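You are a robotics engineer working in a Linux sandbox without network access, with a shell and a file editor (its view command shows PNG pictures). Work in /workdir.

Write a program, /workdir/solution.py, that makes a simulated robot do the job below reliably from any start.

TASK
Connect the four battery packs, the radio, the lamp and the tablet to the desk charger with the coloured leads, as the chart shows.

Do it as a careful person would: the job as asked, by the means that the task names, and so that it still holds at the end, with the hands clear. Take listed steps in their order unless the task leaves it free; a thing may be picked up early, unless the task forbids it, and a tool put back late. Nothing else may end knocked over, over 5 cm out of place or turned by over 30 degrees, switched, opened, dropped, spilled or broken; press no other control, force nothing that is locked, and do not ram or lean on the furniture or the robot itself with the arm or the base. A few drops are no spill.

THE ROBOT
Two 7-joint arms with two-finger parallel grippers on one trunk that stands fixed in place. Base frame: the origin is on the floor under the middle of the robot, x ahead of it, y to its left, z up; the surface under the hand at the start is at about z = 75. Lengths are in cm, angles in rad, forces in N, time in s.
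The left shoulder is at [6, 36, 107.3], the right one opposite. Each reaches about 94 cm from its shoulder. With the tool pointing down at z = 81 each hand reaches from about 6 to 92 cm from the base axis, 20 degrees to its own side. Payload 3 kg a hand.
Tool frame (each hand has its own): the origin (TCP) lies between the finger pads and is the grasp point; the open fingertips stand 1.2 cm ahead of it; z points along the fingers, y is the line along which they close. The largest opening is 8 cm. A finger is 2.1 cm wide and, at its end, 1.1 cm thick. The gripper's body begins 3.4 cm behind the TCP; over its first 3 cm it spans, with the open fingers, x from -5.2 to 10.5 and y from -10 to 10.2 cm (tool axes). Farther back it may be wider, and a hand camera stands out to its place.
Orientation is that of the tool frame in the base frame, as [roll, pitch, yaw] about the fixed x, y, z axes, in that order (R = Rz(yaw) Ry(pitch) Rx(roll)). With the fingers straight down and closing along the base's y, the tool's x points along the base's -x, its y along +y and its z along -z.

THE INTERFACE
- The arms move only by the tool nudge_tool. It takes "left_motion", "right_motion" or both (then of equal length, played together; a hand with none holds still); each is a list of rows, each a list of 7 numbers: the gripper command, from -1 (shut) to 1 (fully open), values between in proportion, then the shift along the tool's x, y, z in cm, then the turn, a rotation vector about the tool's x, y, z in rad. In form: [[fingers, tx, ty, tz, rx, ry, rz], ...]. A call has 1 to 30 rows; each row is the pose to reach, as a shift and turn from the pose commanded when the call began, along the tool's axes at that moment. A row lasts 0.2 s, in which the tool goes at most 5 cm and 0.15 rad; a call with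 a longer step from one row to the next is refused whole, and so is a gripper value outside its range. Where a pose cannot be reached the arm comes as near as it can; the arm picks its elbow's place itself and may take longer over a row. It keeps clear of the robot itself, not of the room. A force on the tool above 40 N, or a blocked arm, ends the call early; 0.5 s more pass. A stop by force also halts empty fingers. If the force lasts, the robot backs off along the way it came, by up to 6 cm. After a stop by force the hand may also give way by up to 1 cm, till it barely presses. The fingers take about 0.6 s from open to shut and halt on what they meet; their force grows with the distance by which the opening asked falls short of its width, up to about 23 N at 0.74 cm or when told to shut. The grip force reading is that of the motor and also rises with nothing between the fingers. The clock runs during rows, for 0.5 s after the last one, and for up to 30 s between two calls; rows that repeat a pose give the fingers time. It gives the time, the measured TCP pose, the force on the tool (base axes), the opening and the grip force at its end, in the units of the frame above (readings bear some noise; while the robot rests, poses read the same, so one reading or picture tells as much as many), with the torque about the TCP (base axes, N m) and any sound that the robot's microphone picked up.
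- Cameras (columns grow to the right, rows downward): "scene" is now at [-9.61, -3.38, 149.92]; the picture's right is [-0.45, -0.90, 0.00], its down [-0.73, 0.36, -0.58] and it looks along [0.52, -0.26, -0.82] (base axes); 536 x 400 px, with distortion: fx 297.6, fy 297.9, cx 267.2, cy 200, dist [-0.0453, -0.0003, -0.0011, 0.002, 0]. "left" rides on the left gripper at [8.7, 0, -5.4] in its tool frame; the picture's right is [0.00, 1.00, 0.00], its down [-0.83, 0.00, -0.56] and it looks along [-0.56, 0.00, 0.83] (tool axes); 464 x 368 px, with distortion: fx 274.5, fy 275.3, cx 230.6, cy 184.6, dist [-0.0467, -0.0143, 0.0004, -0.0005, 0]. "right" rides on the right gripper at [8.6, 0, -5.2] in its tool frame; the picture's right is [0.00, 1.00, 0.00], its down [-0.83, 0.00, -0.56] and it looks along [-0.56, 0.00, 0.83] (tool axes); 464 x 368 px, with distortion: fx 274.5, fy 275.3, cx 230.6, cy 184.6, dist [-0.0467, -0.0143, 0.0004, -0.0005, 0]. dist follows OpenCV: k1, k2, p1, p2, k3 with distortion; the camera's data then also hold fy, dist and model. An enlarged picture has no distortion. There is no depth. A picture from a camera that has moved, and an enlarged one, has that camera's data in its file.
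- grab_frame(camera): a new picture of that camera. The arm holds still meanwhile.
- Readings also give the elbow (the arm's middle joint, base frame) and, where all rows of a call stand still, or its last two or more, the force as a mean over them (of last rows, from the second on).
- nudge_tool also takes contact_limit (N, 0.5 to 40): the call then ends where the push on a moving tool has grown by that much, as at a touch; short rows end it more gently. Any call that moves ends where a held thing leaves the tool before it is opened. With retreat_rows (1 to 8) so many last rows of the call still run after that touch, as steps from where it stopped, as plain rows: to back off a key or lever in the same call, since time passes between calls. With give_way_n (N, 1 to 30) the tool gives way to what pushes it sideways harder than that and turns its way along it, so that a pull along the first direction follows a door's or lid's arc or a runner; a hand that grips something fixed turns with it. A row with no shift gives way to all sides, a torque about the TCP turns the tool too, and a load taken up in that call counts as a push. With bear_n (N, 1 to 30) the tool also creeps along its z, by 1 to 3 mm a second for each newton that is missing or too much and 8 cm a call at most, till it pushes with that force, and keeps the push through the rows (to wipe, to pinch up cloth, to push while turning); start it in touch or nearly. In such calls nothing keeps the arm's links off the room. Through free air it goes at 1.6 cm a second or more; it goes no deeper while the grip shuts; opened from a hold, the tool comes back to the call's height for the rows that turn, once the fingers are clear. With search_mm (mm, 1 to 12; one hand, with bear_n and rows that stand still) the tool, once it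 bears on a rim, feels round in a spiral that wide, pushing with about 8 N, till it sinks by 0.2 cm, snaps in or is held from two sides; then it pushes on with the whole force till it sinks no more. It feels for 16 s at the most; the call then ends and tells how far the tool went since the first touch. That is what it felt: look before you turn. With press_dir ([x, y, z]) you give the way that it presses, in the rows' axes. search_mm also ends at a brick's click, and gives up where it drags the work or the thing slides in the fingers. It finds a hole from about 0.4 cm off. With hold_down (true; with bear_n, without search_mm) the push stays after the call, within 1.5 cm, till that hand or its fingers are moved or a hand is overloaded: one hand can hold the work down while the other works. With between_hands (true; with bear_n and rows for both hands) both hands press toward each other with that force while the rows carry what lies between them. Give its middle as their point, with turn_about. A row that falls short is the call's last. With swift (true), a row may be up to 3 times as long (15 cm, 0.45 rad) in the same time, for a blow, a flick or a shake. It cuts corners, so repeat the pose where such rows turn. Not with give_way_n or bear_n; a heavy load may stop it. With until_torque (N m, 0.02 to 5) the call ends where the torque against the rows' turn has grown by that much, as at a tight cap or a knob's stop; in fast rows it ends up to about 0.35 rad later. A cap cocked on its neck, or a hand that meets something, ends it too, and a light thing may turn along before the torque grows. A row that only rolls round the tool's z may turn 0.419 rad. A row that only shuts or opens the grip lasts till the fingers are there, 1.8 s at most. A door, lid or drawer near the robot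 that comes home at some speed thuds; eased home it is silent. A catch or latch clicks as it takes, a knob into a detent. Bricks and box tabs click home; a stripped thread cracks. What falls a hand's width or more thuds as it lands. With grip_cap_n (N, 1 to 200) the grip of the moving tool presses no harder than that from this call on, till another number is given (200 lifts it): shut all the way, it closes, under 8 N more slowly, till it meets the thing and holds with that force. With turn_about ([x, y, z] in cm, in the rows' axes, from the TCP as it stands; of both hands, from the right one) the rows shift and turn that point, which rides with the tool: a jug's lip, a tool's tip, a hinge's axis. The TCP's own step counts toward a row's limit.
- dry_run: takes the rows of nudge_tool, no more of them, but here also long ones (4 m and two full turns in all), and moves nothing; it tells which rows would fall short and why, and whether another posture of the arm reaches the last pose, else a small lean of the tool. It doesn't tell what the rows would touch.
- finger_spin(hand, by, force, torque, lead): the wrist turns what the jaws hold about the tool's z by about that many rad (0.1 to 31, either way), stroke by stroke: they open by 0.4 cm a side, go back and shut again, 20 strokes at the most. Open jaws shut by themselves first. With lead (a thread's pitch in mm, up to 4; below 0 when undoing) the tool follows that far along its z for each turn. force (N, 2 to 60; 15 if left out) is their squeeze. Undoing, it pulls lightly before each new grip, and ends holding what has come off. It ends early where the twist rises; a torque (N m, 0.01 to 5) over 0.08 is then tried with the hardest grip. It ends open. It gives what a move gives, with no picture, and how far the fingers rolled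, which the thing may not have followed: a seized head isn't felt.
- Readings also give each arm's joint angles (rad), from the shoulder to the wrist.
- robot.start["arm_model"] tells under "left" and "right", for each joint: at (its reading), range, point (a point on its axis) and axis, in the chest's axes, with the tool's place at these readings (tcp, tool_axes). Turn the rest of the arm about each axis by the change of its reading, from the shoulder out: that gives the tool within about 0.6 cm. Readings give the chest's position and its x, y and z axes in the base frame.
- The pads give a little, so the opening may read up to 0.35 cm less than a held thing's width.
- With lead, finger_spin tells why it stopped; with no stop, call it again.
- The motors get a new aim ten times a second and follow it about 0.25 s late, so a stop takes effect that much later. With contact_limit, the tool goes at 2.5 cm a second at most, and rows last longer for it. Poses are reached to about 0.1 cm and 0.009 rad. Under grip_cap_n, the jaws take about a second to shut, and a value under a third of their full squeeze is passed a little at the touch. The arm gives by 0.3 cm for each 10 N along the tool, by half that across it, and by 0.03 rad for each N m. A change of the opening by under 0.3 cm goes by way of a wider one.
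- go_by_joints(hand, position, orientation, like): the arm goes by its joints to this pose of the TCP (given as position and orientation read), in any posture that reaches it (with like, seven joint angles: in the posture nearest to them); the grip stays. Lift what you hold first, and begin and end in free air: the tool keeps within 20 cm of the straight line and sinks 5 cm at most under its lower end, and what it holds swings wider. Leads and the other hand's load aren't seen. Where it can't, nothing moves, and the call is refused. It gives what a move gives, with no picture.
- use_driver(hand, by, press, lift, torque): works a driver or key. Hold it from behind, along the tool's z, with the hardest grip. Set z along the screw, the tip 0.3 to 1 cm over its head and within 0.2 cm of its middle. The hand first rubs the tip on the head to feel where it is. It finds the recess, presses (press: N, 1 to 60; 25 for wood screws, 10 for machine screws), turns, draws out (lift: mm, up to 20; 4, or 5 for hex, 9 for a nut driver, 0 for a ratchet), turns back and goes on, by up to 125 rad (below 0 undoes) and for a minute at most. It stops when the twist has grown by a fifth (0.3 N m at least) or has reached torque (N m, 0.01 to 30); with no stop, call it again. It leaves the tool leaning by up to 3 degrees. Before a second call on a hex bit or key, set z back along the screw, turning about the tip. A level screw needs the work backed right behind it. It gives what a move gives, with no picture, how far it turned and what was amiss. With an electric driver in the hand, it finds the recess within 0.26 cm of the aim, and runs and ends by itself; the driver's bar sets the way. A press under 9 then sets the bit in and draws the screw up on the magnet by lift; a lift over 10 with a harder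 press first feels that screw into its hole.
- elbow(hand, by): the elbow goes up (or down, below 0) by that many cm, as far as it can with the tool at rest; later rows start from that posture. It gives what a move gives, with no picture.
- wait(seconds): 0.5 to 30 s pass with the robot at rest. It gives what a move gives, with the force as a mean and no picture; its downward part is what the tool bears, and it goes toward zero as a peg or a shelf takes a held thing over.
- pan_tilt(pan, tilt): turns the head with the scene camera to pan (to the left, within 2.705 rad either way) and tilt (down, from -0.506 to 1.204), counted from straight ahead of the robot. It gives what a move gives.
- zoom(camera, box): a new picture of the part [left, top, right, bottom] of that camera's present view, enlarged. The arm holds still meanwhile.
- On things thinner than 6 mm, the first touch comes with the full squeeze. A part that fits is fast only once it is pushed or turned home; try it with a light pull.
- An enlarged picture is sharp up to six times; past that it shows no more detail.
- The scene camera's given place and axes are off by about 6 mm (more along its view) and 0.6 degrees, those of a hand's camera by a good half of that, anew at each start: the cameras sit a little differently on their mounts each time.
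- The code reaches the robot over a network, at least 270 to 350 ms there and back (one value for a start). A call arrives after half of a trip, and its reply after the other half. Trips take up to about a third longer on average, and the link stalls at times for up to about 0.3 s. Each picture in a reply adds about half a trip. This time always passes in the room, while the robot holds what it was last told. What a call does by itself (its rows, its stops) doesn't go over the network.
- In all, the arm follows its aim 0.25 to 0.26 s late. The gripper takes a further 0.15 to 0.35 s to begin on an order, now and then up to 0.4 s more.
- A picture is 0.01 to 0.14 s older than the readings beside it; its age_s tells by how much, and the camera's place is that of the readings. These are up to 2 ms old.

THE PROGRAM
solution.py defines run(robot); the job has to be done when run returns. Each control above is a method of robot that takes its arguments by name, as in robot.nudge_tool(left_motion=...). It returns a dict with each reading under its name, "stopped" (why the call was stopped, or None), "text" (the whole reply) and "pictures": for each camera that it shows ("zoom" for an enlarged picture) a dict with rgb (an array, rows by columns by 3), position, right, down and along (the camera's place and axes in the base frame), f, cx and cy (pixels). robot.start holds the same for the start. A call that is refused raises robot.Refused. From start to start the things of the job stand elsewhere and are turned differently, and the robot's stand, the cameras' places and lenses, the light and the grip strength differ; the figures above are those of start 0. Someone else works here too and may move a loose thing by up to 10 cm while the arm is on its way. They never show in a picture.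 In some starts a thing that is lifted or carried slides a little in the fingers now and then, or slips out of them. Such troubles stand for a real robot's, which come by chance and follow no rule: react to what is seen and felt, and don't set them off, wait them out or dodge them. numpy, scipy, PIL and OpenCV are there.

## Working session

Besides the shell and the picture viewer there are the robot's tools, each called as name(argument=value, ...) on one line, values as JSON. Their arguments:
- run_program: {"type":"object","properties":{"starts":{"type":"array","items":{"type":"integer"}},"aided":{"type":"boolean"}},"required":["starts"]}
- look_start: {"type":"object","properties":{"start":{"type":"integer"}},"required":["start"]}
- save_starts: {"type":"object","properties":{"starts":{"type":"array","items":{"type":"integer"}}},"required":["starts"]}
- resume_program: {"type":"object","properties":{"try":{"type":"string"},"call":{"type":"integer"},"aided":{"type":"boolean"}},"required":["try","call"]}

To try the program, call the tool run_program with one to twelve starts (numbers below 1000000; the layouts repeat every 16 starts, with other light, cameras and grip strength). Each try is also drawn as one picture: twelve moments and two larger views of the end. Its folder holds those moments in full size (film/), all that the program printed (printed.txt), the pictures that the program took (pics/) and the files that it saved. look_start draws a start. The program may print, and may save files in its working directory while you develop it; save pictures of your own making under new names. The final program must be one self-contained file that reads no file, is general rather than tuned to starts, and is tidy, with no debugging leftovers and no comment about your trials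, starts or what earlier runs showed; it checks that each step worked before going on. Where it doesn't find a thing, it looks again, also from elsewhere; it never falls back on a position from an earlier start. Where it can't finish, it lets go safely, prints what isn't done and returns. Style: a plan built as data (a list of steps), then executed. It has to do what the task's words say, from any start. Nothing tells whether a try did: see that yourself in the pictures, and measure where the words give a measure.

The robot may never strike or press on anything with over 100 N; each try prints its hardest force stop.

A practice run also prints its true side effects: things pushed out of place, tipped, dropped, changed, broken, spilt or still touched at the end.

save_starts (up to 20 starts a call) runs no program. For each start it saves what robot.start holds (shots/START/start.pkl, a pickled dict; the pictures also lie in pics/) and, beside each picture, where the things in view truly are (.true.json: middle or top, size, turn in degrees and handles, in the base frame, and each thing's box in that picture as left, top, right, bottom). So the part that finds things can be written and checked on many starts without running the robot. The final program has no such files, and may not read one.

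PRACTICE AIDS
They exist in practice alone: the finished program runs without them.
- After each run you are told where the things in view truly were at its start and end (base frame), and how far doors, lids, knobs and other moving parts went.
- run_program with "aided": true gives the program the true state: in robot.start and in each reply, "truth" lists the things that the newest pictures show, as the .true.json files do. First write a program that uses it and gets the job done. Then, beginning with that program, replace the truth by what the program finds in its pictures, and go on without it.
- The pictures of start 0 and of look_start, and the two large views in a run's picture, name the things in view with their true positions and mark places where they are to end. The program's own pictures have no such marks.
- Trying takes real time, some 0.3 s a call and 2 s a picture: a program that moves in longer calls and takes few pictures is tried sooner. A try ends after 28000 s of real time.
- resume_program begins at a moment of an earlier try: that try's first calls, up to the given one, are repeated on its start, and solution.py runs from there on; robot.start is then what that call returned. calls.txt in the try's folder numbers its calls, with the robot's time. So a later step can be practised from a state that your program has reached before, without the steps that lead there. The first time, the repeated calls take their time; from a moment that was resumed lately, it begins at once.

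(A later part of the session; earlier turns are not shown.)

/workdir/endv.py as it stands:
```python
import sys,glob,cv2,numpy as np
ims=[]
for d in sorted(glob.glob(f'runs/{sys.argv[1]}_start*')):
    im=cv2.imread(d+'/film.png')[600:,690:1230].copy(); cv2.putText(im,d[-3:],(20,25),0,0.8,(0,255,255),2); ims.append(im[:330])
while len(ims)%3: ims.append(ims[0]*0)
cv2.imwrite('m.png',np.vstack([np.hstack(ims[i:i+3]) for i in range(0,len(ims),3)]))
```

run_program(starts=[428,440,441,442,443,444,445,446,447,448,449,450])

```text
start 428: the program ran to its end; ended at 1664 s after 708 calls; force stops 0; side effects: none; picture: runs/049_start428/film.png
truly, at the start (base frame, cm): yellow charging lead middle [40.7, 6.9, 75.2]; yellow barrel plug middle [52.6, 10.1, 75.5], turned -86.0 degrees; yellow barrel plug middle [52.9, 5.4, 75.5], turned -86.0 degrees; black charging lead middle [35.2, -8.7, 75.2]; black barrel plug middle [47.5, -8.1, 75.5], turned -99.0 degrees; black barrel plug middle [46.8, -12.9, 75.5], turned -99.0 degrees; red charging lead middle [35.9, -20.4, 75.2]; red barrel plug middle [47.6, -16.9, 75.5], turned -85.0 degrees; red barrel plug middle [48.1, -21.6, 75.5], turned -85.0 degrees; blue charging lead middle [42.7, -33.6, 75.2]; blue barrel plug middle [54.3, -32.6, 75.5], turned -84.0 degrees; blue barrel plug middle [54.8, -37.3, 75.5], turned -83.0 degrees; green charging lead middle [35.9, -38.2, 75.2]; green flat plug middle [48.2, -37.7, 75.4], turned -99.0 degrees; green small plug middle [47.4, -42.4, 75.4], turned -99.0 degrees; orange charging lead middle [32.9, -47.7, 75.2]
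truly, at the end (base frame, cm): yellow charging lead middle [44.9, -13.3, 76.8]; yellow barrel plug middle [55.3, -20.3, 78.5], turned -90.0 degrees; yellow barrel plug middle [55.3, -6.5, 78.6], turned -89.0 degrees; black charging lead middle [43.9, -6.8, 76.5]; black barrel plug middle [55.3, 0.3, 78.6], turned -90.0 degrees; black barrel plug middle [55.3, -14.5, 78.6], turned -90.0 degrees; red charging lead middle [44.6, -13.8, 76.5]; red barrel plug middle [55.3, -3.1, 78.5], turned -90.0 degrees; red barrel plug middle [55.3, -23.2, 78.6], turned -90.0 degrees; blue charging lead middle [46.2, -6.8, 77.3]; blue barrel plug middle [55.3, -17.4, 78.6], turned -90.0 degrees; blue barrel plug middle [55.3, 3.7, 78.6], turned -90.0 degrees; green charging lead middle [46.0, -46.5, 76.7]; green flat plug middle [55.3, -32.9, 78.6], turned -90.0 degrees; green small plug middle [55.2, -60.7, 78.6], turned -90.0 degrees; orange charging lead middle [45.2, -39.4, 76.4]
All leads are connected.

start 440: the program ran to its end; ended at 1533 s after 628 calls; force stops 0; side effects: none; picture: runs/049_start440/film.png
truly, at the start (base frame, cm): yellow charging lead middle [45.0, 11.6, 75.3]; yellow barrel plug middle [56.6, 15.7, 75.5], turned -82.0 degrees; yellow barrel plug middle [57.3, 11.0, 75.6], turned -82.0 degrees; black charging lead middle [40.8, -6.2, 74.9]; black barrel plug middle [53.5, -3.3, 75.5], turned -87.0 degrees; black barrel plug middle [52.1, -9.6, 75.6], turned -89.0 degrees; red charging lead middle [54.6, 7.0, 75.2]; red barrel plug middle [66.4, 3.5, 75.5], turned -118.0 degrees; red barrel plug middle [64.1, -0.8, 75.5], turned -118.0 degrees; blue charging lead middle [51.9, -9.0, 75.2]; blue barrel plug middle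 [64.0, -8.4, 75.5], turned -101.0 degrees; blue barrel plug middle [63.7, -13.4, 75.5], turned -96.0 degrees; green charging lead middle [51.9, -22.8, 75.3]; green flat plug middle [62.9, -19.6, 75.4], turned -97.0 degrees; green small plug middle [64.8, -24.5, 75.4], turned -87.0 degrees; orange charging lead middle [44.6, -24.9, 75.2]
truly, at the end (base frame, cm): yellow charging lead middle [58.9, 2.5, 76.6]; yellow barrel plug middle [70.3, 8.5, 78.6], turned -90.0 degrees; yellow barrel plug middle [70.3, -5.3, 78.6], turned -90.0 degrees; black charging lead middle [60.1, 8.0, 77.0]; black barrel plug middle [70.3, 0.5, 78.6], turned -90.0 degrees; black barrel plug middle [70.3, 15.3, 78.6], turned -90.0 degrees; red charging lead middle [59.5, 1.7, 76.5]; red barrel plug middle [70.3, 11.9, 78.6], turned -90.0 degrees; red barrel plug middle [70.3, -8.2, 78.6], turned -90.0 degrees; blue charging lead middle [61.1, 7.5, 77.7]; blue barrel plug middle [70.3, -2.4, 78.6], turned -90.0 degrees; blue barrel plug middle [70.3, 18.7, 78.6], turned -90.0 degrees; green charging lead middle [61.0, -31.6, 76.6]; green flat plug middle [70.3, -17.9, 78.6], turned -88.0 degrees; green small plug middle [70.2, -45.7, 78.6], turned -90.0 degrees; orange charging lead middle [60.2, -24.4, 76.6]
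All leads are connected.

start 441: the program ran to its end; ended at 1379 s after 548 calls; force stops 0; side effects: none; picture: runs/049_start441/film.png
truly, at the start (base frame, cm): yellow charging lead middle [37.3, -2.3, 75.2]; yellow barrel plug middle [49.3, 0.3, 75.5], turned -89.0 degrees; yellow barrel plug middle [49.4, -4.5, 75.5], turned -89.0 degrees; black charging lead middle [46.1, -8.2, 75.2]; black barrel plug middle [58.2, -6.0, 75.5], turned -91.0 degrees; black barrel plug middle [58.2, -10.8, 75.5], turned -91.0 degrees; red charging lead middle [45.6, -16.2, 75.2]; red barrel plug middle [57.9, -16.5, 75.5], turned -103.0 degrees; red barrel plug middle [56.9, -21.2, 75.5], turned -103.0 degrees; blue charging lead middle [45.6, -31.0, 75.2]; blue barrel plug middle [56.5, -25.3, 75.5], turned -74.0 degrees; blue barrel plug middle [57.8, -29.9, 75.5], turned -74.0 degrees; green charging lead middle [45.9, -46.1, 75.4]; green flat plug middle [56.5, -39.8, 75.5], turned -69.0 degrees; green small plug middle [57.6, -43.6, 75.5], turned -74.0 degrees; orange charging lead middle [46.1, -46.2, 75.4]
truly, at the end (base frame, cm): yellow charging lead middle [49.8, -18.3, 77.0]; yellow barrel plug middle [60.3, -25.3, 78.6], turned -90.0 degrees; yellow barrel plug middle [60.3, -11.5, 78.6], turned -90.0 degrees; black charging lead middle [49.0, -11.0, 76.6]; black barrel plug middle [60.3, -4.7, 78.6], turned -90.0 degrees; black barrel plug middle [60.3, -19.5, 78.6], turned -91.0 degrees; red charging lead middle [49.4, -18.4, 76.8]; red barrel plug middle [60.3, -8.1, 78.6], turned -91.0 degrees; red barrel plug middle [60.3, -28.2, 78.6], turned -90.0 degrees; blue charging lead middle [51.4, -12.3, 77.0]; blue barrel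 plug middle [60.3, -22.4, 78.6], turned -91.0 degrees; blue barrel plug middle [60.3, -1.3, 78.6], turned -90.0 degrees; green charging lead middle [52.8, -51.7, 77.7]; green flat plug middle [60.3, -37.9, 78.6], turned 90.0 degrees; green small plug middle [60.2, -65.7, 78.6], turned 90.0 degrees; orange charging lead middle [50.2, -44.4, 76.6]
All leads are connected.

start 442: the program ran to its end; ended at 1358 s after 538 calls; force stops 0; side effects: none; picture: runs/049_start442/film.png
truly, at the start (base frame, cm): yellow charging lead middle [48.3, 24.4, 75.2]; yellow barrel plug middle [60.3, 21.8, 75.5], turned -113.0 degrees; yellow barrel plug middle [58.4, 17.4, 75.5], turned -113.0 degrees; black charging lead middle [44.7, 3.1, 75.3]; black barrel plug middle [53.6, 12.1, 75.5], turned -54.0 degrees; black barrel plug middle [56.0, 7.4, 75.5], turned -57.0 degrees; red charging lead middle [41.3, 1.0, 75.5]; red barrel plug middle [52.7, -2.1, 75.6], turned -103.0 degrees; red barrel plug middle [52.9, 4.0, 75.6], turned -67.0 degrees; blue charging lead middle [46.9, -18.4, 75.2]; blue barrel plug middle [59.2, -19.1, 75.5], turned -105.0 degrees; blue barrel plug middle [58.0, -23.8, 75.5], turned -105.0 degrees; green charging lead middle [38.8, -18.4, 75.3]; green flat plug middle [51.1, -19.3, 75.4], turned -105.0 degrees; green small plug middle [49.6, -23.9, 75.4], turned -105.0 degrees; orange charging lead middle [47.4, -39.2, 75.2]
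truly, at the end (base frame, cm): yellow charging lead middle [50.0, 1.7, 76.9]; yellow barrel plug middle [60.3, -5.3, 78.6], turned -89.0 degrees; yellow barrel plug middle [60.3, 8.5, 78.6], turned -90.0 degrees; black charging lead middle [52.8, 5.1, 76.8]; black barrel plug middle [60.3, 15.3, 78.6], turned -90.0 degrees; black barrel plug middle [60.3, 0.5, 78.6], turned -90.0 degrees; red charging lead middle [51.6, 1.8, 76.6]; red barrel plug middle [60.3, -8.2, 78.6], turned -90.0 degrees; red barrel plug middle [60.3, 11.9, 78.6], turned -90.0 degrees; blue charging lead middle [51.1, 7.9, 77.1]; blue barrel plug middle [60.3, -2.4, 78.6], turned -90.0 degrees; blue barrel plug middle [60.3, 18.7, 78.6], turned -90.0 degrees; green charging lead middle [51.0, -31.5, 76.7]; green flat plug middle [60.3, -17.9, 78.6], turned -90.0 degrees; green small plug middle [60.2, -45.7, 78.6], turned -90.0 degrees; orange charging lead middle [50.2, -24.3, 76.5]
All leads are connected.

start 443: the program ran to its end; ended at 1594 s after 650 calls; force stops 0; side effects: none; picture: runs/049_start443/film.png
truly, at the start (base frame, cm): yellow charging lead middle [43.7, -6.4, 75.2]; yellow barrel plug middle [54.4, -0.4, 75.5], turned -72.0 degrees; yellow barrel plug middle [55.9, -4.9, 75.5], turned -72.0 degrees; black charging lead middle [45.5, -18.4, 75.2]; black barrel plug middle [56.3, -12.4, 75.5], turned -72.0 degrees; black barrel plug middle [57.8, -16.9, 75.5], turned -72.0 degrees; red charging lead middle [43.3, -30.5, 75.2]; red barrel plug middle [52.5, -22.2, 75.5], turned -59.0 degrees; red barrel plug middle [54.6, -26.4, 75.5], turned -66.0 degrees; blue charging lead middle [45.6, -37.3, 75.2]; blue barrel plug middle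 [56.6, -31.8, 75.5], turned -73.0 degrees; blue barrel plug middle [57.9, -36.5, 75.5], turned -80.0 degrees; green charging lead middle [44.9, -44.1, 75.2]; green flat plug middle [56.6, -40.2, 75.4], turned -83.0 degrees; green small plug middle [57.1, -45.0, 75.4], turned -83.0 degrees; orange charging lead middle [46.6, -57.3, 75.2]
truly, at the end (base frame, cm): yellow charging lead middle [49.8, -17.0, 76.7]; yellow barrel plug middle [60.3, -25.3, 78.6], turned -90.0 degrees; yellow barrel plug middle [60.3, -11.5, 78.6], turned -90.0 degrees; black charging lead middle [48.9, -12.2, 76.4]; black barrel plug middle [60.3, -4.7, 78.6], turned -90.0 degrees; black barrel plug middle [60.3, -19.5, 78.6], turned -90.0 degrees; red charging lead middle [49.8, -19.2, 76.6]; red barrel plug middle [60.3, -8.1, 78.5], turned -90.0 degrees; red barrel plug middle [60.3, -28.2, 78.6], turned -90.0 degrees; blue charging lead middle [51.3, -11.9, 77.1]; blue barrel plug middle [60.3, -22.4, 78.6], turned -90.0 degrees; blue barrel plug middle [60.3, -1.3, 78.5], turned -90.0 degrees; green charging lead middle [51.0, -51.6, 76.7]; green flat plug middle [60.3, -37.9, 78.5], turned -90.0 degrees; green small plug middle [60.2, -65.7, 78.6], turned -90.0 degrees; orange charging lead middle [50.1, -44.4, 76.5]
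All leads are connected.

start 444: the program ran to its end; ended at 1449 s after 621 calls; force stops 0; side effects: none; picture: runs/049_start444/film.png
truly, at the start (base frame, cm): yellow charging lead middle [40.7, 6.9, 75.2]; yellow barrel plug middle [52.6, 10.1, 75.5], turned -86.0 degrees; yellow barrel plug middle [52.9, 5.4, 75.5], turned -86.0 degrees; black charging lead middle [35.2, -8.7, 75.2]; black barrel plug middle [47.5, -8.1, 75.5], turned -99.0 degrees; black barrel plug middle [46.8, -12.9, 75.5], turned -99.0 degrees; red charging lead middle [35.9, -20.4, 75.2]; red barrel plug middle [47.6, -16.9, 75.5], turned -85.0 degrees; red barrel plug middle [48.1, -21.6, 75.5], turned -85.0 degrees; blue charging lead middle [42.7, -33.6, 75.2]; blue barrel plug middle [54.3, -32.6, 75.5], turned -84.0 degrees; blue barrel plug middle [54.8, -37.3, 75.5], turned -83.0 degrees; green charging lead middle [35.9, -38.2, 75.2]; green flat plug middle [48.2, -37.7, 75.4], turned -99.0 degrees; green small plug middle [47.4, -42.4, 75.4], turned -99.0 degrees; orange charging lead middle [32.9, -47.7, 75.2]
truly, at the end (base frame, cm): yellow charging lead middle [45.0, -13.2, 76.6]; yellow barrel plug middle [55.3, -20.3, 78.6], turned -90.0 degrees; yellow barrel plug middle [55.3, -6.5, 78.6], turned -90.0 degrees; black charging lead middle [43.9, -6.8, 76.3]; black barrel plug middle [55.3, 0.3, 78.6], turned -90.0 degrees; black barrel plug middle [55.3, -14.5, 78.5], turned -90.0 degrees; red charging lead middle [44.5, -12.7, 76.6]; red barrel plug middle [55.3, -3.1, 78.5], turned -90.0 degrees; red barrel plug middle [55.3, -23.1, 78.6], turned -92.0 degrees; blue charging lead middle [46.4, -6.7, 77.2]; blue barrel plug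 middle [55.3, -17.4, 78.6], turned -90.0 degrees; blue barrel plug middle [55.3, 3.7, 78.6], turned -90.0 degrees; green charging lead middle [46.0, -47.0, 76.8]; green flat plug middle [55.3, -32.9, 78.6], turned -90.0 degrees; green small plug middle [55.2, -60.7, 78.6], turned -90.0 degrees; orange charging lead middle [45.2, -39.3, 76.5]
All leads are connected.

start 445: the program ran to its end; ended at 1762 s after 717 calls; force stops 0; side effects: none; picture: runs/049_start445/film.png
truly, at the start (base frame, cm): yellow charging lead middle [54.9, 9.8, 75.2]; yellow barrel plug middle [67.1, 12.1, 75.5], turned -91.0 degrees; yellow barrel plug middle [67.0, 7.3, 75.5], turned -91.0 degrees; black charging lead middle [54.1, 3.4, 75.2]; black barrel plug middle [66.4, 3.8, 75.5], turned -99.0 degrees; black barrel plug middle [65.6, -0.9, 75.5], turned -99.0 degrees; red charging lead middle [55.4, -4.7, 76.5]; red barrel plug middle [67.4, -2.7, 75.5], turned -103.0 degrees; red barrel plug middle [67.1, -7.5, 75.5], turned -46.0 degrees; blue charging lead middle [54.4, -9.7, 75.3]; blue barrel plug middle [65.9, -14.3, 75.5], turned -125.0 degrees; blue barrel plug middle [63.1, -18.2, 75.5], turned -123.0 degrees; green charging lead middle [56.8, -29.5, 75.2]; green flat plug middle [69.0, -28.0, 75.4], turned -94.0 degrees; green small plug middle [68.6, -32.8, 75.4], turned -94.0 degrees; orange charging lead middle [52.5, -44.0, 75.2]
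truly, at the end (base frame, cm): yellow charging lead middle [64.8, -3.2, 76.9]; yellow barrel plug middle [75.3, -10.3, 78.5], turned -91.0 degrees; yellow barrel plug middle [75.3, 3.5, 78.6], turned -90.0 degrees; black charging lead middle [64.1, 4.1, 76.3]; black barrel plug middle [75.3, 10.3, 78.6], turned -89.0 degrees; black barrel plug middle [75.3, -4.5, 78.6], turned -90.0 degrees; red charging lead middle [64.6, -3.7, 76.6]; red barrel plug middle [75.3, 6.9, 78.6], turned -90.0 degrees; red barrel plug middle [75.3, -13.2, 78.6], turned -90.0 degrees; blue charging lead middle [65.3, 2.9, 77.5]; blue barrel plug middle [75.3, -7.3, 78.6], turned -92.0 degrees; blue barrel plug middle [75.3, 13.7, 78.6], turned -90.0 degrees; green charging lead middle [66.0, -36.5, 76.7]; green flat plug middle [75.3, -22.9, 78.5], turned -90.0 degrees; green small plug middle [75.2, -50.7, 78.6], turned -90.0 degrees; orange charging lead middle [65.1, -29.4, 76.6]
All leads are connected.

start 446: the program ran to its end; ended at 2005 s after 818 calls; force stops 0; side effects: none; picture: runs/049_start446/film.png
truly, at the start (base frame, cm): yellow charging lead middle [29.6, 4.8, 75.2]; yellow barrel plug middle [39.1, 11.1, 75.5], turned -69.0 degrees; yellow barrel plug middle [42.1, 8.2, 75.5], turned -73.0 degrees; black charging lead middle [31.9, -0.7, 76.4]; black barrel plug middle [43.7, 2.8, 75.7], turned -73.0 degrees; black barrel plug middle [43.9, -2.0, 75.5], turned -100.0 degrees; red charging lead middle [41.8, -0.8, 75.2]; red barrel plug middle [53.2, 3.5, 75.5], turned -80.0 degrees; red barrel plug middle [54.1, -1.2, 75.5], turned -80.0 degrees; blue charging lead middle [38.6, -17.9, 75.2]; blue barrel plug middle [50.6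, -15.0, 75.5], turned -87.0 degrees; blue barrel plug middle [50.8, -19.7, 75.5], turned -87.0 degrees; green charging lead middle [39.1, -27.9, 75.2]; green flat plug middle [50.9, -24.6, 75.4], turned -86.0 degrees; green small plug middle [51.1, -29.4, 75.4], turned -86.0 degrees; orange charging lead middle [31.2, -36.0, 75.2]
truly, at the end (base frame, cm): yellow charging lead middle [45.8, -5.2, 77.2]; yellow barrel plug middle [55.3, -10.3, 78.6], turned -89.0 degrees; yellow barrel plug middle [55.3, 3.5, 78.6], turned -90.0 degrees; black charging lead middle [43.9, 3.0, 76.7]; black barrel plug middle [55.3, 10.3, 78.6], turned -90.0 degrees; black barrel plug middle [55.3, -4.5, 78.6], turned -90.0 degrees; red charging lead middle [44.5, -2.8, 76.4]; red barrel plug middle [55.3, 6.9, 78.6], turned -90.0 degrees; red barrel plug middle [55.3, -13.2, 78.6], turned -91.0 degrees; blue charging lead middle [44.8, 2.5, 77.2]; blue barrel plug middle [55.3, -7.4, 78.6], turned 90.0 degrees; blue barrel plug middle [55.3, 13.7, 78.5], turned 90.0 degrees; green charging lead middle [45.9, -36.6, 76.5]; green flat plug middle [55.3, -22.9, 78.6], turned -89.0 degrees; green small plug middle [55.2, -50.7, 78.6], turned -90.0 degrees; orange charging lead middle [45.1, -29.4, 76.6]
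All leads are connected.

start 447: the program ran to its end; ended at 1468 s after 602 calls; force stops 0; side effects: none; picture: runs/049_start447/film.png
truly, at the start (base frame, cm): yellow charging lead middle [50.8, 4.6, 75.2]; yellow barrel plug middle [63.0, 6.4, 75.5], turned -92.0 degrees; yellow barrel plug middle [62.8, 1.6, 75.5], turned -92.0 degrees; black charging lead middle [47.0, -8.7, 75.4]; black barrel plug middle [57.9, -2.8, 75.6], turned -70.0 degrees; black barrel plug middle [59.1, -7.2, 75.6], turned -71.0 degrees; red charging lead middle [52.8, -8.5, 75.2]; red barrel plug middle [64.2, -13.2, 75.5], turned -125.0 degrees; red barrel plug middle [61.5, -17.1, 75.5], turned -123.0 degrees; blue charging lead middle [47.7, -24.4, 75.2]; blue barrel plug middle [59.6, -21.3, 75.5], turned -86.0 degrees; blue barrel plug middle [59.9, -26.1, 75.5], turned -86.0 degrees; green charging lead middle [44.4, -33.8, 75.3]; green flat plug middle [56.9, -33.6, 75.4], turned -96.0 degrees; green small plug middle [55.4, -38.2, 75.5], turned -101.0 degrees; orange charging lead middle [51.9, -33.5, 75.4]
truly, at the end (base frame, cm): yellow charging lead middle [54.7, -6.9, 76.8]; yellow barrel plug middle [65.3, -15.3, 78.6], turned -90.0 degrees; yellow barrel plug middle [65.3, -1.5, 78.6], turned -90.0 degrees; black charging lead middle [53.9, -2.2, 76.5]; black barrel plug middle [65.3, 5.3, 78.6], turned -90.0 degrees; black barrel plug middle [65.3, -9.5, 78.6], turned -90.0 degrees; red charging lead middle [56.3, -7.0, 77.4]; red barrel plug middle [65.3, 1.9, 78.6], turned -90.0 degrees; red barrel plug middle [65.3, -18.2, 78.6], turned -90.0 degrees; blue charging lead middle [55.0, -3.0, 77.8]; blue barrel plug middle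 [65.3, -12.4, 78.6], turned -90.0 degrees; blue barrel plug middle [65.3, 8.7, 78.5], turned -90.0 degrees; green charging lead middle [56.9, -41.4, 76.7]; green flat plug middle [65.3, -27.9, 78.6], turned -90.0 degrees; green small plug middle [65.2, -55.7, 78.6], turned -90.0 degrees; orange charging lead middle [56.1, -36.0, 76.4]
All leads are connected.

start 448: the program ran to its end; ended at 1462 s after 607 calls; force stops 0; side effects: none; picture: runs/049_start448/film.png
truly, at the start (base frame, cm): yellow charging lead middle [34.5, 0.9, 75.2]; yellow barrel plug middle [46.7, 2.2, 75.5], turned -95.0 degrees; yellow barrel plug middle [46.3, -2.6, 75.5], turned -95.0 degrees; black charging lead middle [41.4, -8.7, 75.2]; black barrel plug middle [52.7, -3.8, 75.5], turned -77.0 degrees; black barrel plug middle [53.8, -8.4, 75.5], turned -77.0 degrees; red charging lead middle [37.9, -17.7, 75.2]; red barrel plug middle [49.4, -13.1, 75.5], turned -79.0 degrees; red barrel plug middle [50.1, -17.8, 75.5], turned -80.0 degrees; blue charging lead middle [32.5, -24.7, 75.3]; blue barrel plug middle [44.0, -26.0, 75.5], turned -111.0 degrees; blue barrel plug middle [44.0, -30.7, 75.5], turned -111.0 degrees; green charging lead middle [41.9, -33.6, 75.2]; green flat plug middle [54.0, -35.8, 75.4], turned -111.0 degrees; green small plug middle [52.2, -40.2, 75.4], turned -112.0 degrees; orange charging lead middle [33.3, -44.0, 75.2]
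truly, at the end (base frame, cm): yellow charging lead middle [44.9, -13.3, 77.0]; yellow barrel plug middle [55.3, -20.3, 78.6], turned -90.0 degrees; yellow barrel plug middle [55.3, -6.5, 78.6], turned -90.0 degrees; black charging lead middle [43.9, -7.0, 76.5]; black barrel plug middle [55.3, 0.3, 78.6], turned -90.0 degrees; black barrel plug middle [55.3, -14.5, 78.6], turned -90.0 degrees; red charging lead middle [44.5, -13.6, 76.7]; red barrel plug middle [55.3, -3.1, 78.6], turned -90.0 degrees; red barrel plug middle [55.3, -23.2, 78.6], turned -90.0 degrees; blue charging lead middle [46.4, -6.9, 77.2]; blue barrel plug middle [55.3, -17.4, 78.6], turned -90.0 degrees; blue barrel plug middle [55.3, 3.7, 78.6], turned -90.0 degrees; green charging lead middle [45.9, -46.8, 76.5]; green flat plug middle [55.2, -33.0, 78.6], turned -87.0 degrees; green small plug middle [55.2, -60.7, 78.6], turned -90.0 degrees; orange charging lead middle [45.5, -39.6, 76.4]
All leads are connected.

start 449: the program ran to its end; ended at 1681 s after 710 calls; force stops 0; side effects: none; picture: runs/049_start449/film.png
truly, at the start (base frame, cm): yellow charging lead middle [43.0, 9.7, 75.2]; yellow barrel plug middle [55.3, 9.3, 75.5], turned -103.0 degrees; yellow barrel plug middle [54.2, 4.6, 75.5], turned -103.0 degrees; black charging lead middle [44.7, -13.6, 75.3]; black barrel plug middle [54.5, -6.2, 75.5], turned -63.0 degrees; black barrel plug middle [56.7, -10.5, 75.5], turned -63.0 degrees; red charging lead middle [33.1, -19.1, 75.3]; red barrel plug middle [45.1, -14.5, 75.5], turned -75.0 degrees; red barrel plug middle [44.5, -19.1, 75.6], turned -69.0 degrees; blue charging lead middle [41.2, -23.9, 75.3]; blue barrel plug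 middle [52.0, -20.5, 75.5], turned -86.0 degrees; blue barrel plug middle [54.2, -24.5, 75.5], turned -83.0 degrees; green charging lead middle [40.3, -37.5, 75.2]; green flat plug middle [52.5, -35.7, 75.4], turned -93.0 degrees; green small plug middle [52.1, -40.5, 75.4], turned -93.0 degrees; orange charging lead middle [35.2, -54.0, 75.2]
truly, at the end (base frame, cm): yellow charging lead middle [44.9, -12.9, 77.0]; yellow barrel plug middle [55.3, -20.3, 78.6], turned -90.0 degrees; yellow barrel plug middle [55.3, -6.5, 78.6], turned -90.0 degrees; black charging lead middle [44.0, -6.0, 76.5]; black barrel plug middle [55.3, 0.3, 78.6], turned -90.0 degrees; black barrel plug middle [55.3, -14.5, 78.6], turned -90.0 degrees; red charging lead middle [44.4, -13.1, 76.8]; red barrel plug middle [55.3, -3.1, 78.6], turned -90.0 degrees; red barrel plug middle [55.3, -23.2, 78.6], turned -89.0 degrees; blue charging lead middle [46.4, -7.2, 76.9]; blue barrel plug middle [55.3, -17.4, 78.6], turned -90.0 degrees; blue barrel plug middle [55.3, 3.7, 78.6], turned -90.0 degrees; green charging lead middle [46.1, -47.6, 77.1]; green flat plug middle [55.3, -32.9, 78.6], turned -90.0 degrees; green small plug middle [55.2, -60.7, 78.6], turned -90.0 degrees; orange charging lead middle [45.1, -39.4, 76.8]
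All leads are connected.

start 450: the program ran to its end; ended at 1401 s after 545 calls; force stops 0; side effects: none; picture: runs/049_start450/film.png
truly, at the start (base frame, cm): yellow charging lead middle [48.9, 5.9, 75.2]; yellow barrel plug middle [60.7, 9.4, 75.5], turned -85.0 degrees; yellow barrel plug middle [61.1, 4.6, 75.5], turned -85.0 degrees; black charging lead middle [56.6, 0.9, 75.2]; black barrel plug middle [69.1, 2.8, 75.5], turned -106.0 degrees; black barrel plug middle [67.8, -1.9, 75.5], turned -106.0 degrees; red charging lead middle [57.1, -18.4, 75.2]; red barrel plug middle [66.8, -10.9, 75.5], turned -64.0 degrees; red barrel plug middle [69.0, -15.2, 75.5], turned -64.0 degrees; blue charging lead middle [56.5, -33.5, 75.6]; blue barrel plug middle [66.7, -26.7, 75.5], turned -72.0 degrees; blue barrel plug middle [68.2, -31.3, 75.5], turned -72.0 degrees; green charging lead middle [50.0, -29.6, 75.2]; green flat plug middle [61.7, -33.3, 75.4], turned -118.0 degrees; green small plug middle [59.3, -37.4, 75.4], turned -118.0 degrees; orange charging lead middle [45.2, -42.3, 75.2]
truly, at the end (base frame, cm): yellow charging lead middle [59.9, -8.2, 76.9]; yellow barrel plug middle [70.3, -15.3, 78.6], turned -90.0 degrees; yellow barrel plug middle [70.3, -1.5, 78.6], turned -90.0 degrees; black charging lead middle [59.0, -3.3, 76.6]; black barrel plug middle [70.3, 5.3, 78.5], turned -90.0 degrees; black barrel plug middle [70.3, -9.5, 78.6], turned -90.0 degrees; red charging lead middle [59.7, -8.8, 76.8]; red barrel plug middle [70.3, 1.9, 78.6], turned -90.0 degrees; red barrel plug middle [70.3, -18.2, 78.6], turned -89.0 degrees; blue charging lead middle [60.1, -3.2, 78.5]; blue barrel plug middle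 [70.3, -12.4, 78.6], turned -90.0 degrees; blue barrel plug middle [70.3, 8.7, 78.6], turned -90.0 degrees; green charging lead middle [61.0, -41.5, 76.7]; green flat plug middle [70.3, -27.9, 78.6], turned -90.0 degrees; green small plug middle [70.2, -55.7, 78.6], turned -90.0 degrees; orange charging lead middle [60.2, -34.4, 76.5]
All leads are connected.
```

```bash
cd /workdir; cmp solution.py runs/049_start450/solution.py && echo same; python endv.py 049; cp m.png m_end.png; cat runs/049_*/printed.txt | sort | uniq -c; python - <<'E'
import glob,cv2,json,numpy as np
rows=[]
for s in [428]+list(range(440,451)):
    fs=sorted(glob.glob(f'runs/049_start{s}/pics/*_zoom.png'),key=lambda f:int(f.split('/')[-1].split('_')[0]))
    ims=[]
    for f in fs[-3:]:
        im=cv2.imread(f); im=np.clip(im*(150/np.percentile(im,80)),0,255).astype(np.uint8)
        im=cv2.resize(im,(300,238),interpolation=cv2.INTER_AREA); cv2.putText(im,str(s),(3,18),0,.6,(0,255,255),2); ims.append(im)
    rows.append(np.hstack(ims))
cv2.imwrite('m_usb.png',np.hstack([np.vstack(rows[:6]),np.vstack(rows[6:])]))
E
```

```text
same
     12 All leads are connected.
```

View /workdir/m_end.png

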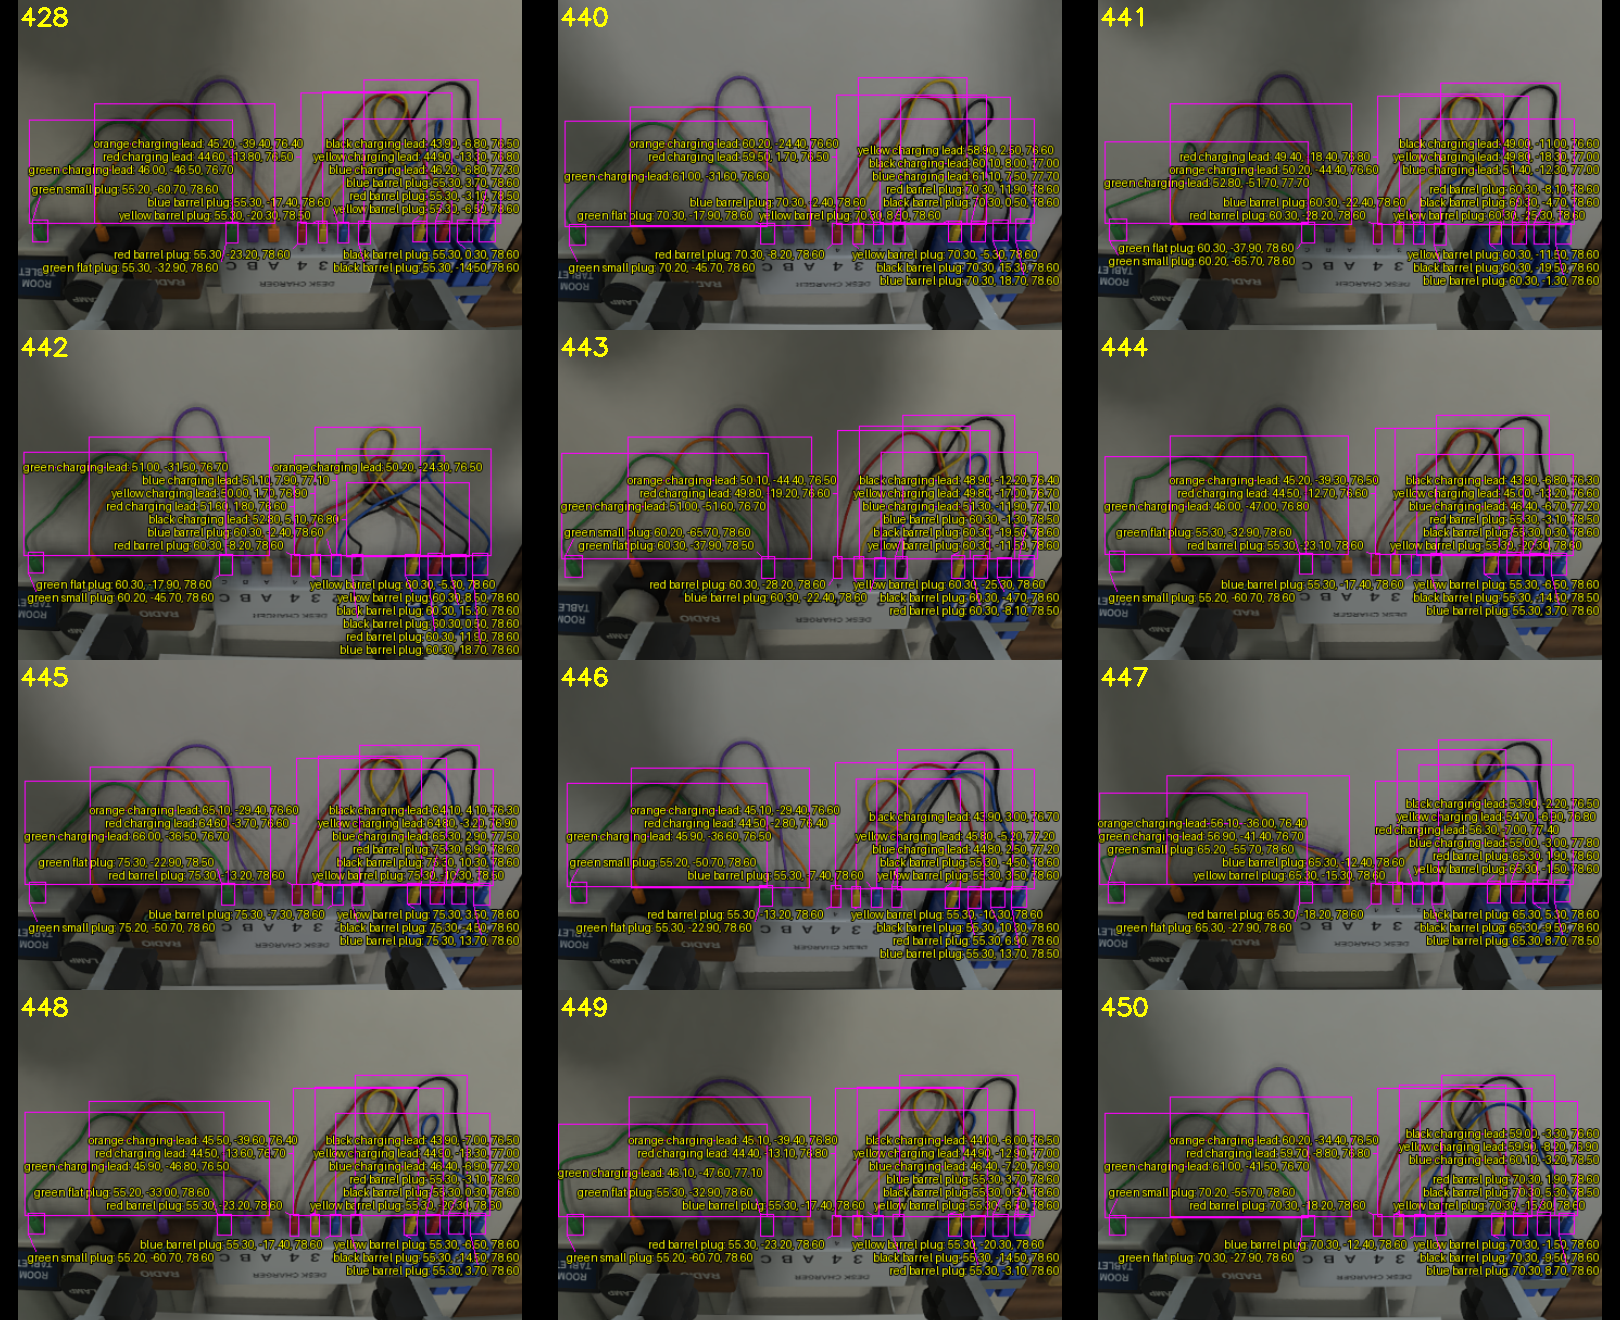

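View /workdir/m_usb.png

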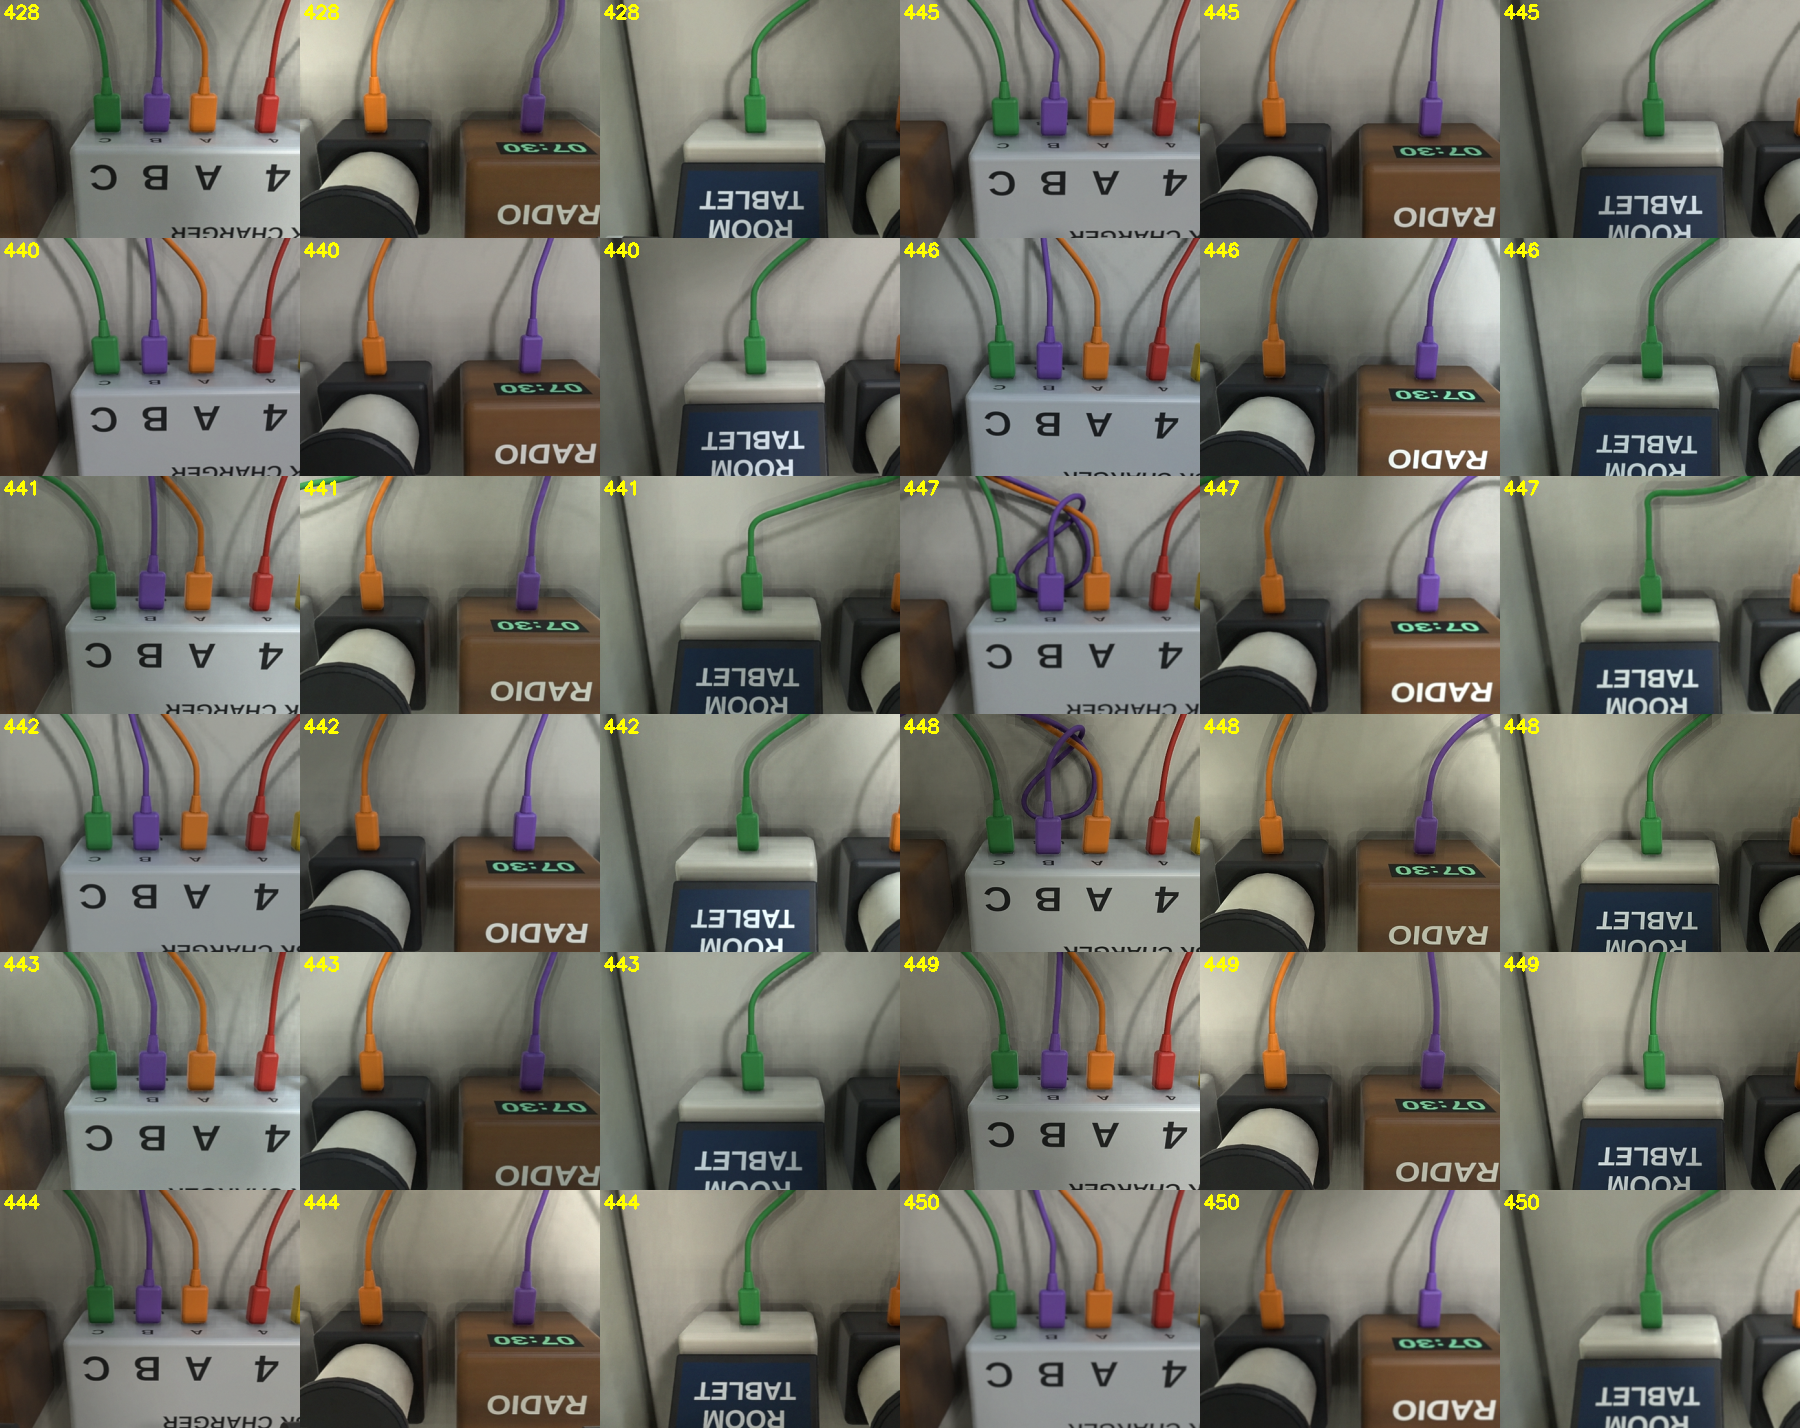

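```bash
cd /workdir && head -22 solution.py; grep -nE "open\(|pickle|imwrite|imread|truth|DBG|traceback|\btrial|earlier run|start [0-9]" solution.py; grep -n "print(" solution.py; grep -nE "#" solution.py | cut -c1-150; cmp solution.py final_049.py && echo unchanged
```

```text
"""Connects the packs, the radio, the lamp and the tablet to the desk charger, as the chart shows.

The right hand's camera finds the sockets, reads the chart and finds the plugs. The plan is a list of
steps, one for each plug. Lengths are in cm, angles in rad, and places are in the base frame.
"""

import contextlib
import copy
import functools
import itertools
import re
from collections import namedtuple

import cv2
import numpy as np
from scipy import ndimage
from scipy.optimize import least_squares
from scipy.sparse.csgraph import dijkstra
from scipy.spatial import cKDTree
from scipy.spatial.transform import Rotation


2079:            print(f"{step.socket}: {trouble}")
2101:        print("Stopped:", trouble)
2107:    print("Not plugged in, or not fully: " + ", ".join(missing) if missing else "All leads are connected.")
39:# ---------------------------------------------------------------- poses
92:# ---------------------------------------------------------------- arm
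107:        self.ends[WRIST, 0] = 0.0  # the hand would flip over if the wrist passed through straight
184:# ---------------------------------------------------------------- hand
299:# ---------------------------------------------------------------- pictures
399:# ---------------------------------------------------------------- colours
401:# hue, how far it may be off (degrees), full saturation
423:# ---------------------------------------------------------------- sockets
472:# ---------------------------------------------------------------- survey
559:# ---------------------------------------------------------------- chart
595:    ink = ndimage.white_tophat(masks["black"], size=int(2 / step))  # strokes, not shadows or fingers
604:# ---------------------------------------------------------------- plugs
606:# length, width and height of the body, length of the metal tip
612:# how much deeper than it is a plug seems to sit in its socket, as the face hides or adds to its outline
615:# how far a plug's pose may be off before a picture: along, aside, up, roll, pitch, yaw
831:# ---------------------------------------------------------------- the desk
836:# first and last socket of a thing, how far it reaches beyond them, how far behind the faces it begins, its height
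843:# turns of a plug (yaw, pitch, roll) with which it still goes into its socket, the straightest first
1021:# ---------------------------------------------------------------- grasps
1027:# how long a stretch of a cable may be hidden where it is traced
1030:# spare opening and the hand's shift to the left; the wide ones sweep a plug away from the wall as they shut
1267:# ---------------------------------------------------------------- the work
1269:# where the sockets are looked at from: place along the row from the packs' middle, yaw, pitch, roll
1276:# where the chart is looked at from: distance, place beside port A, pitch
1319:    # ---- getting to know the desk
1383:    # ---- moving and looking
1430:        for _ in range(10):  # with a joint at its end, the arm gains only a little in each call
1490:        if colour == "black":  # the shadow along the wall looks like a black lead
1555:    # ---- handling a plug
1894:    # ---- the steps
1983:# ---------------------------------------------------------------- the plan
unchanged
```

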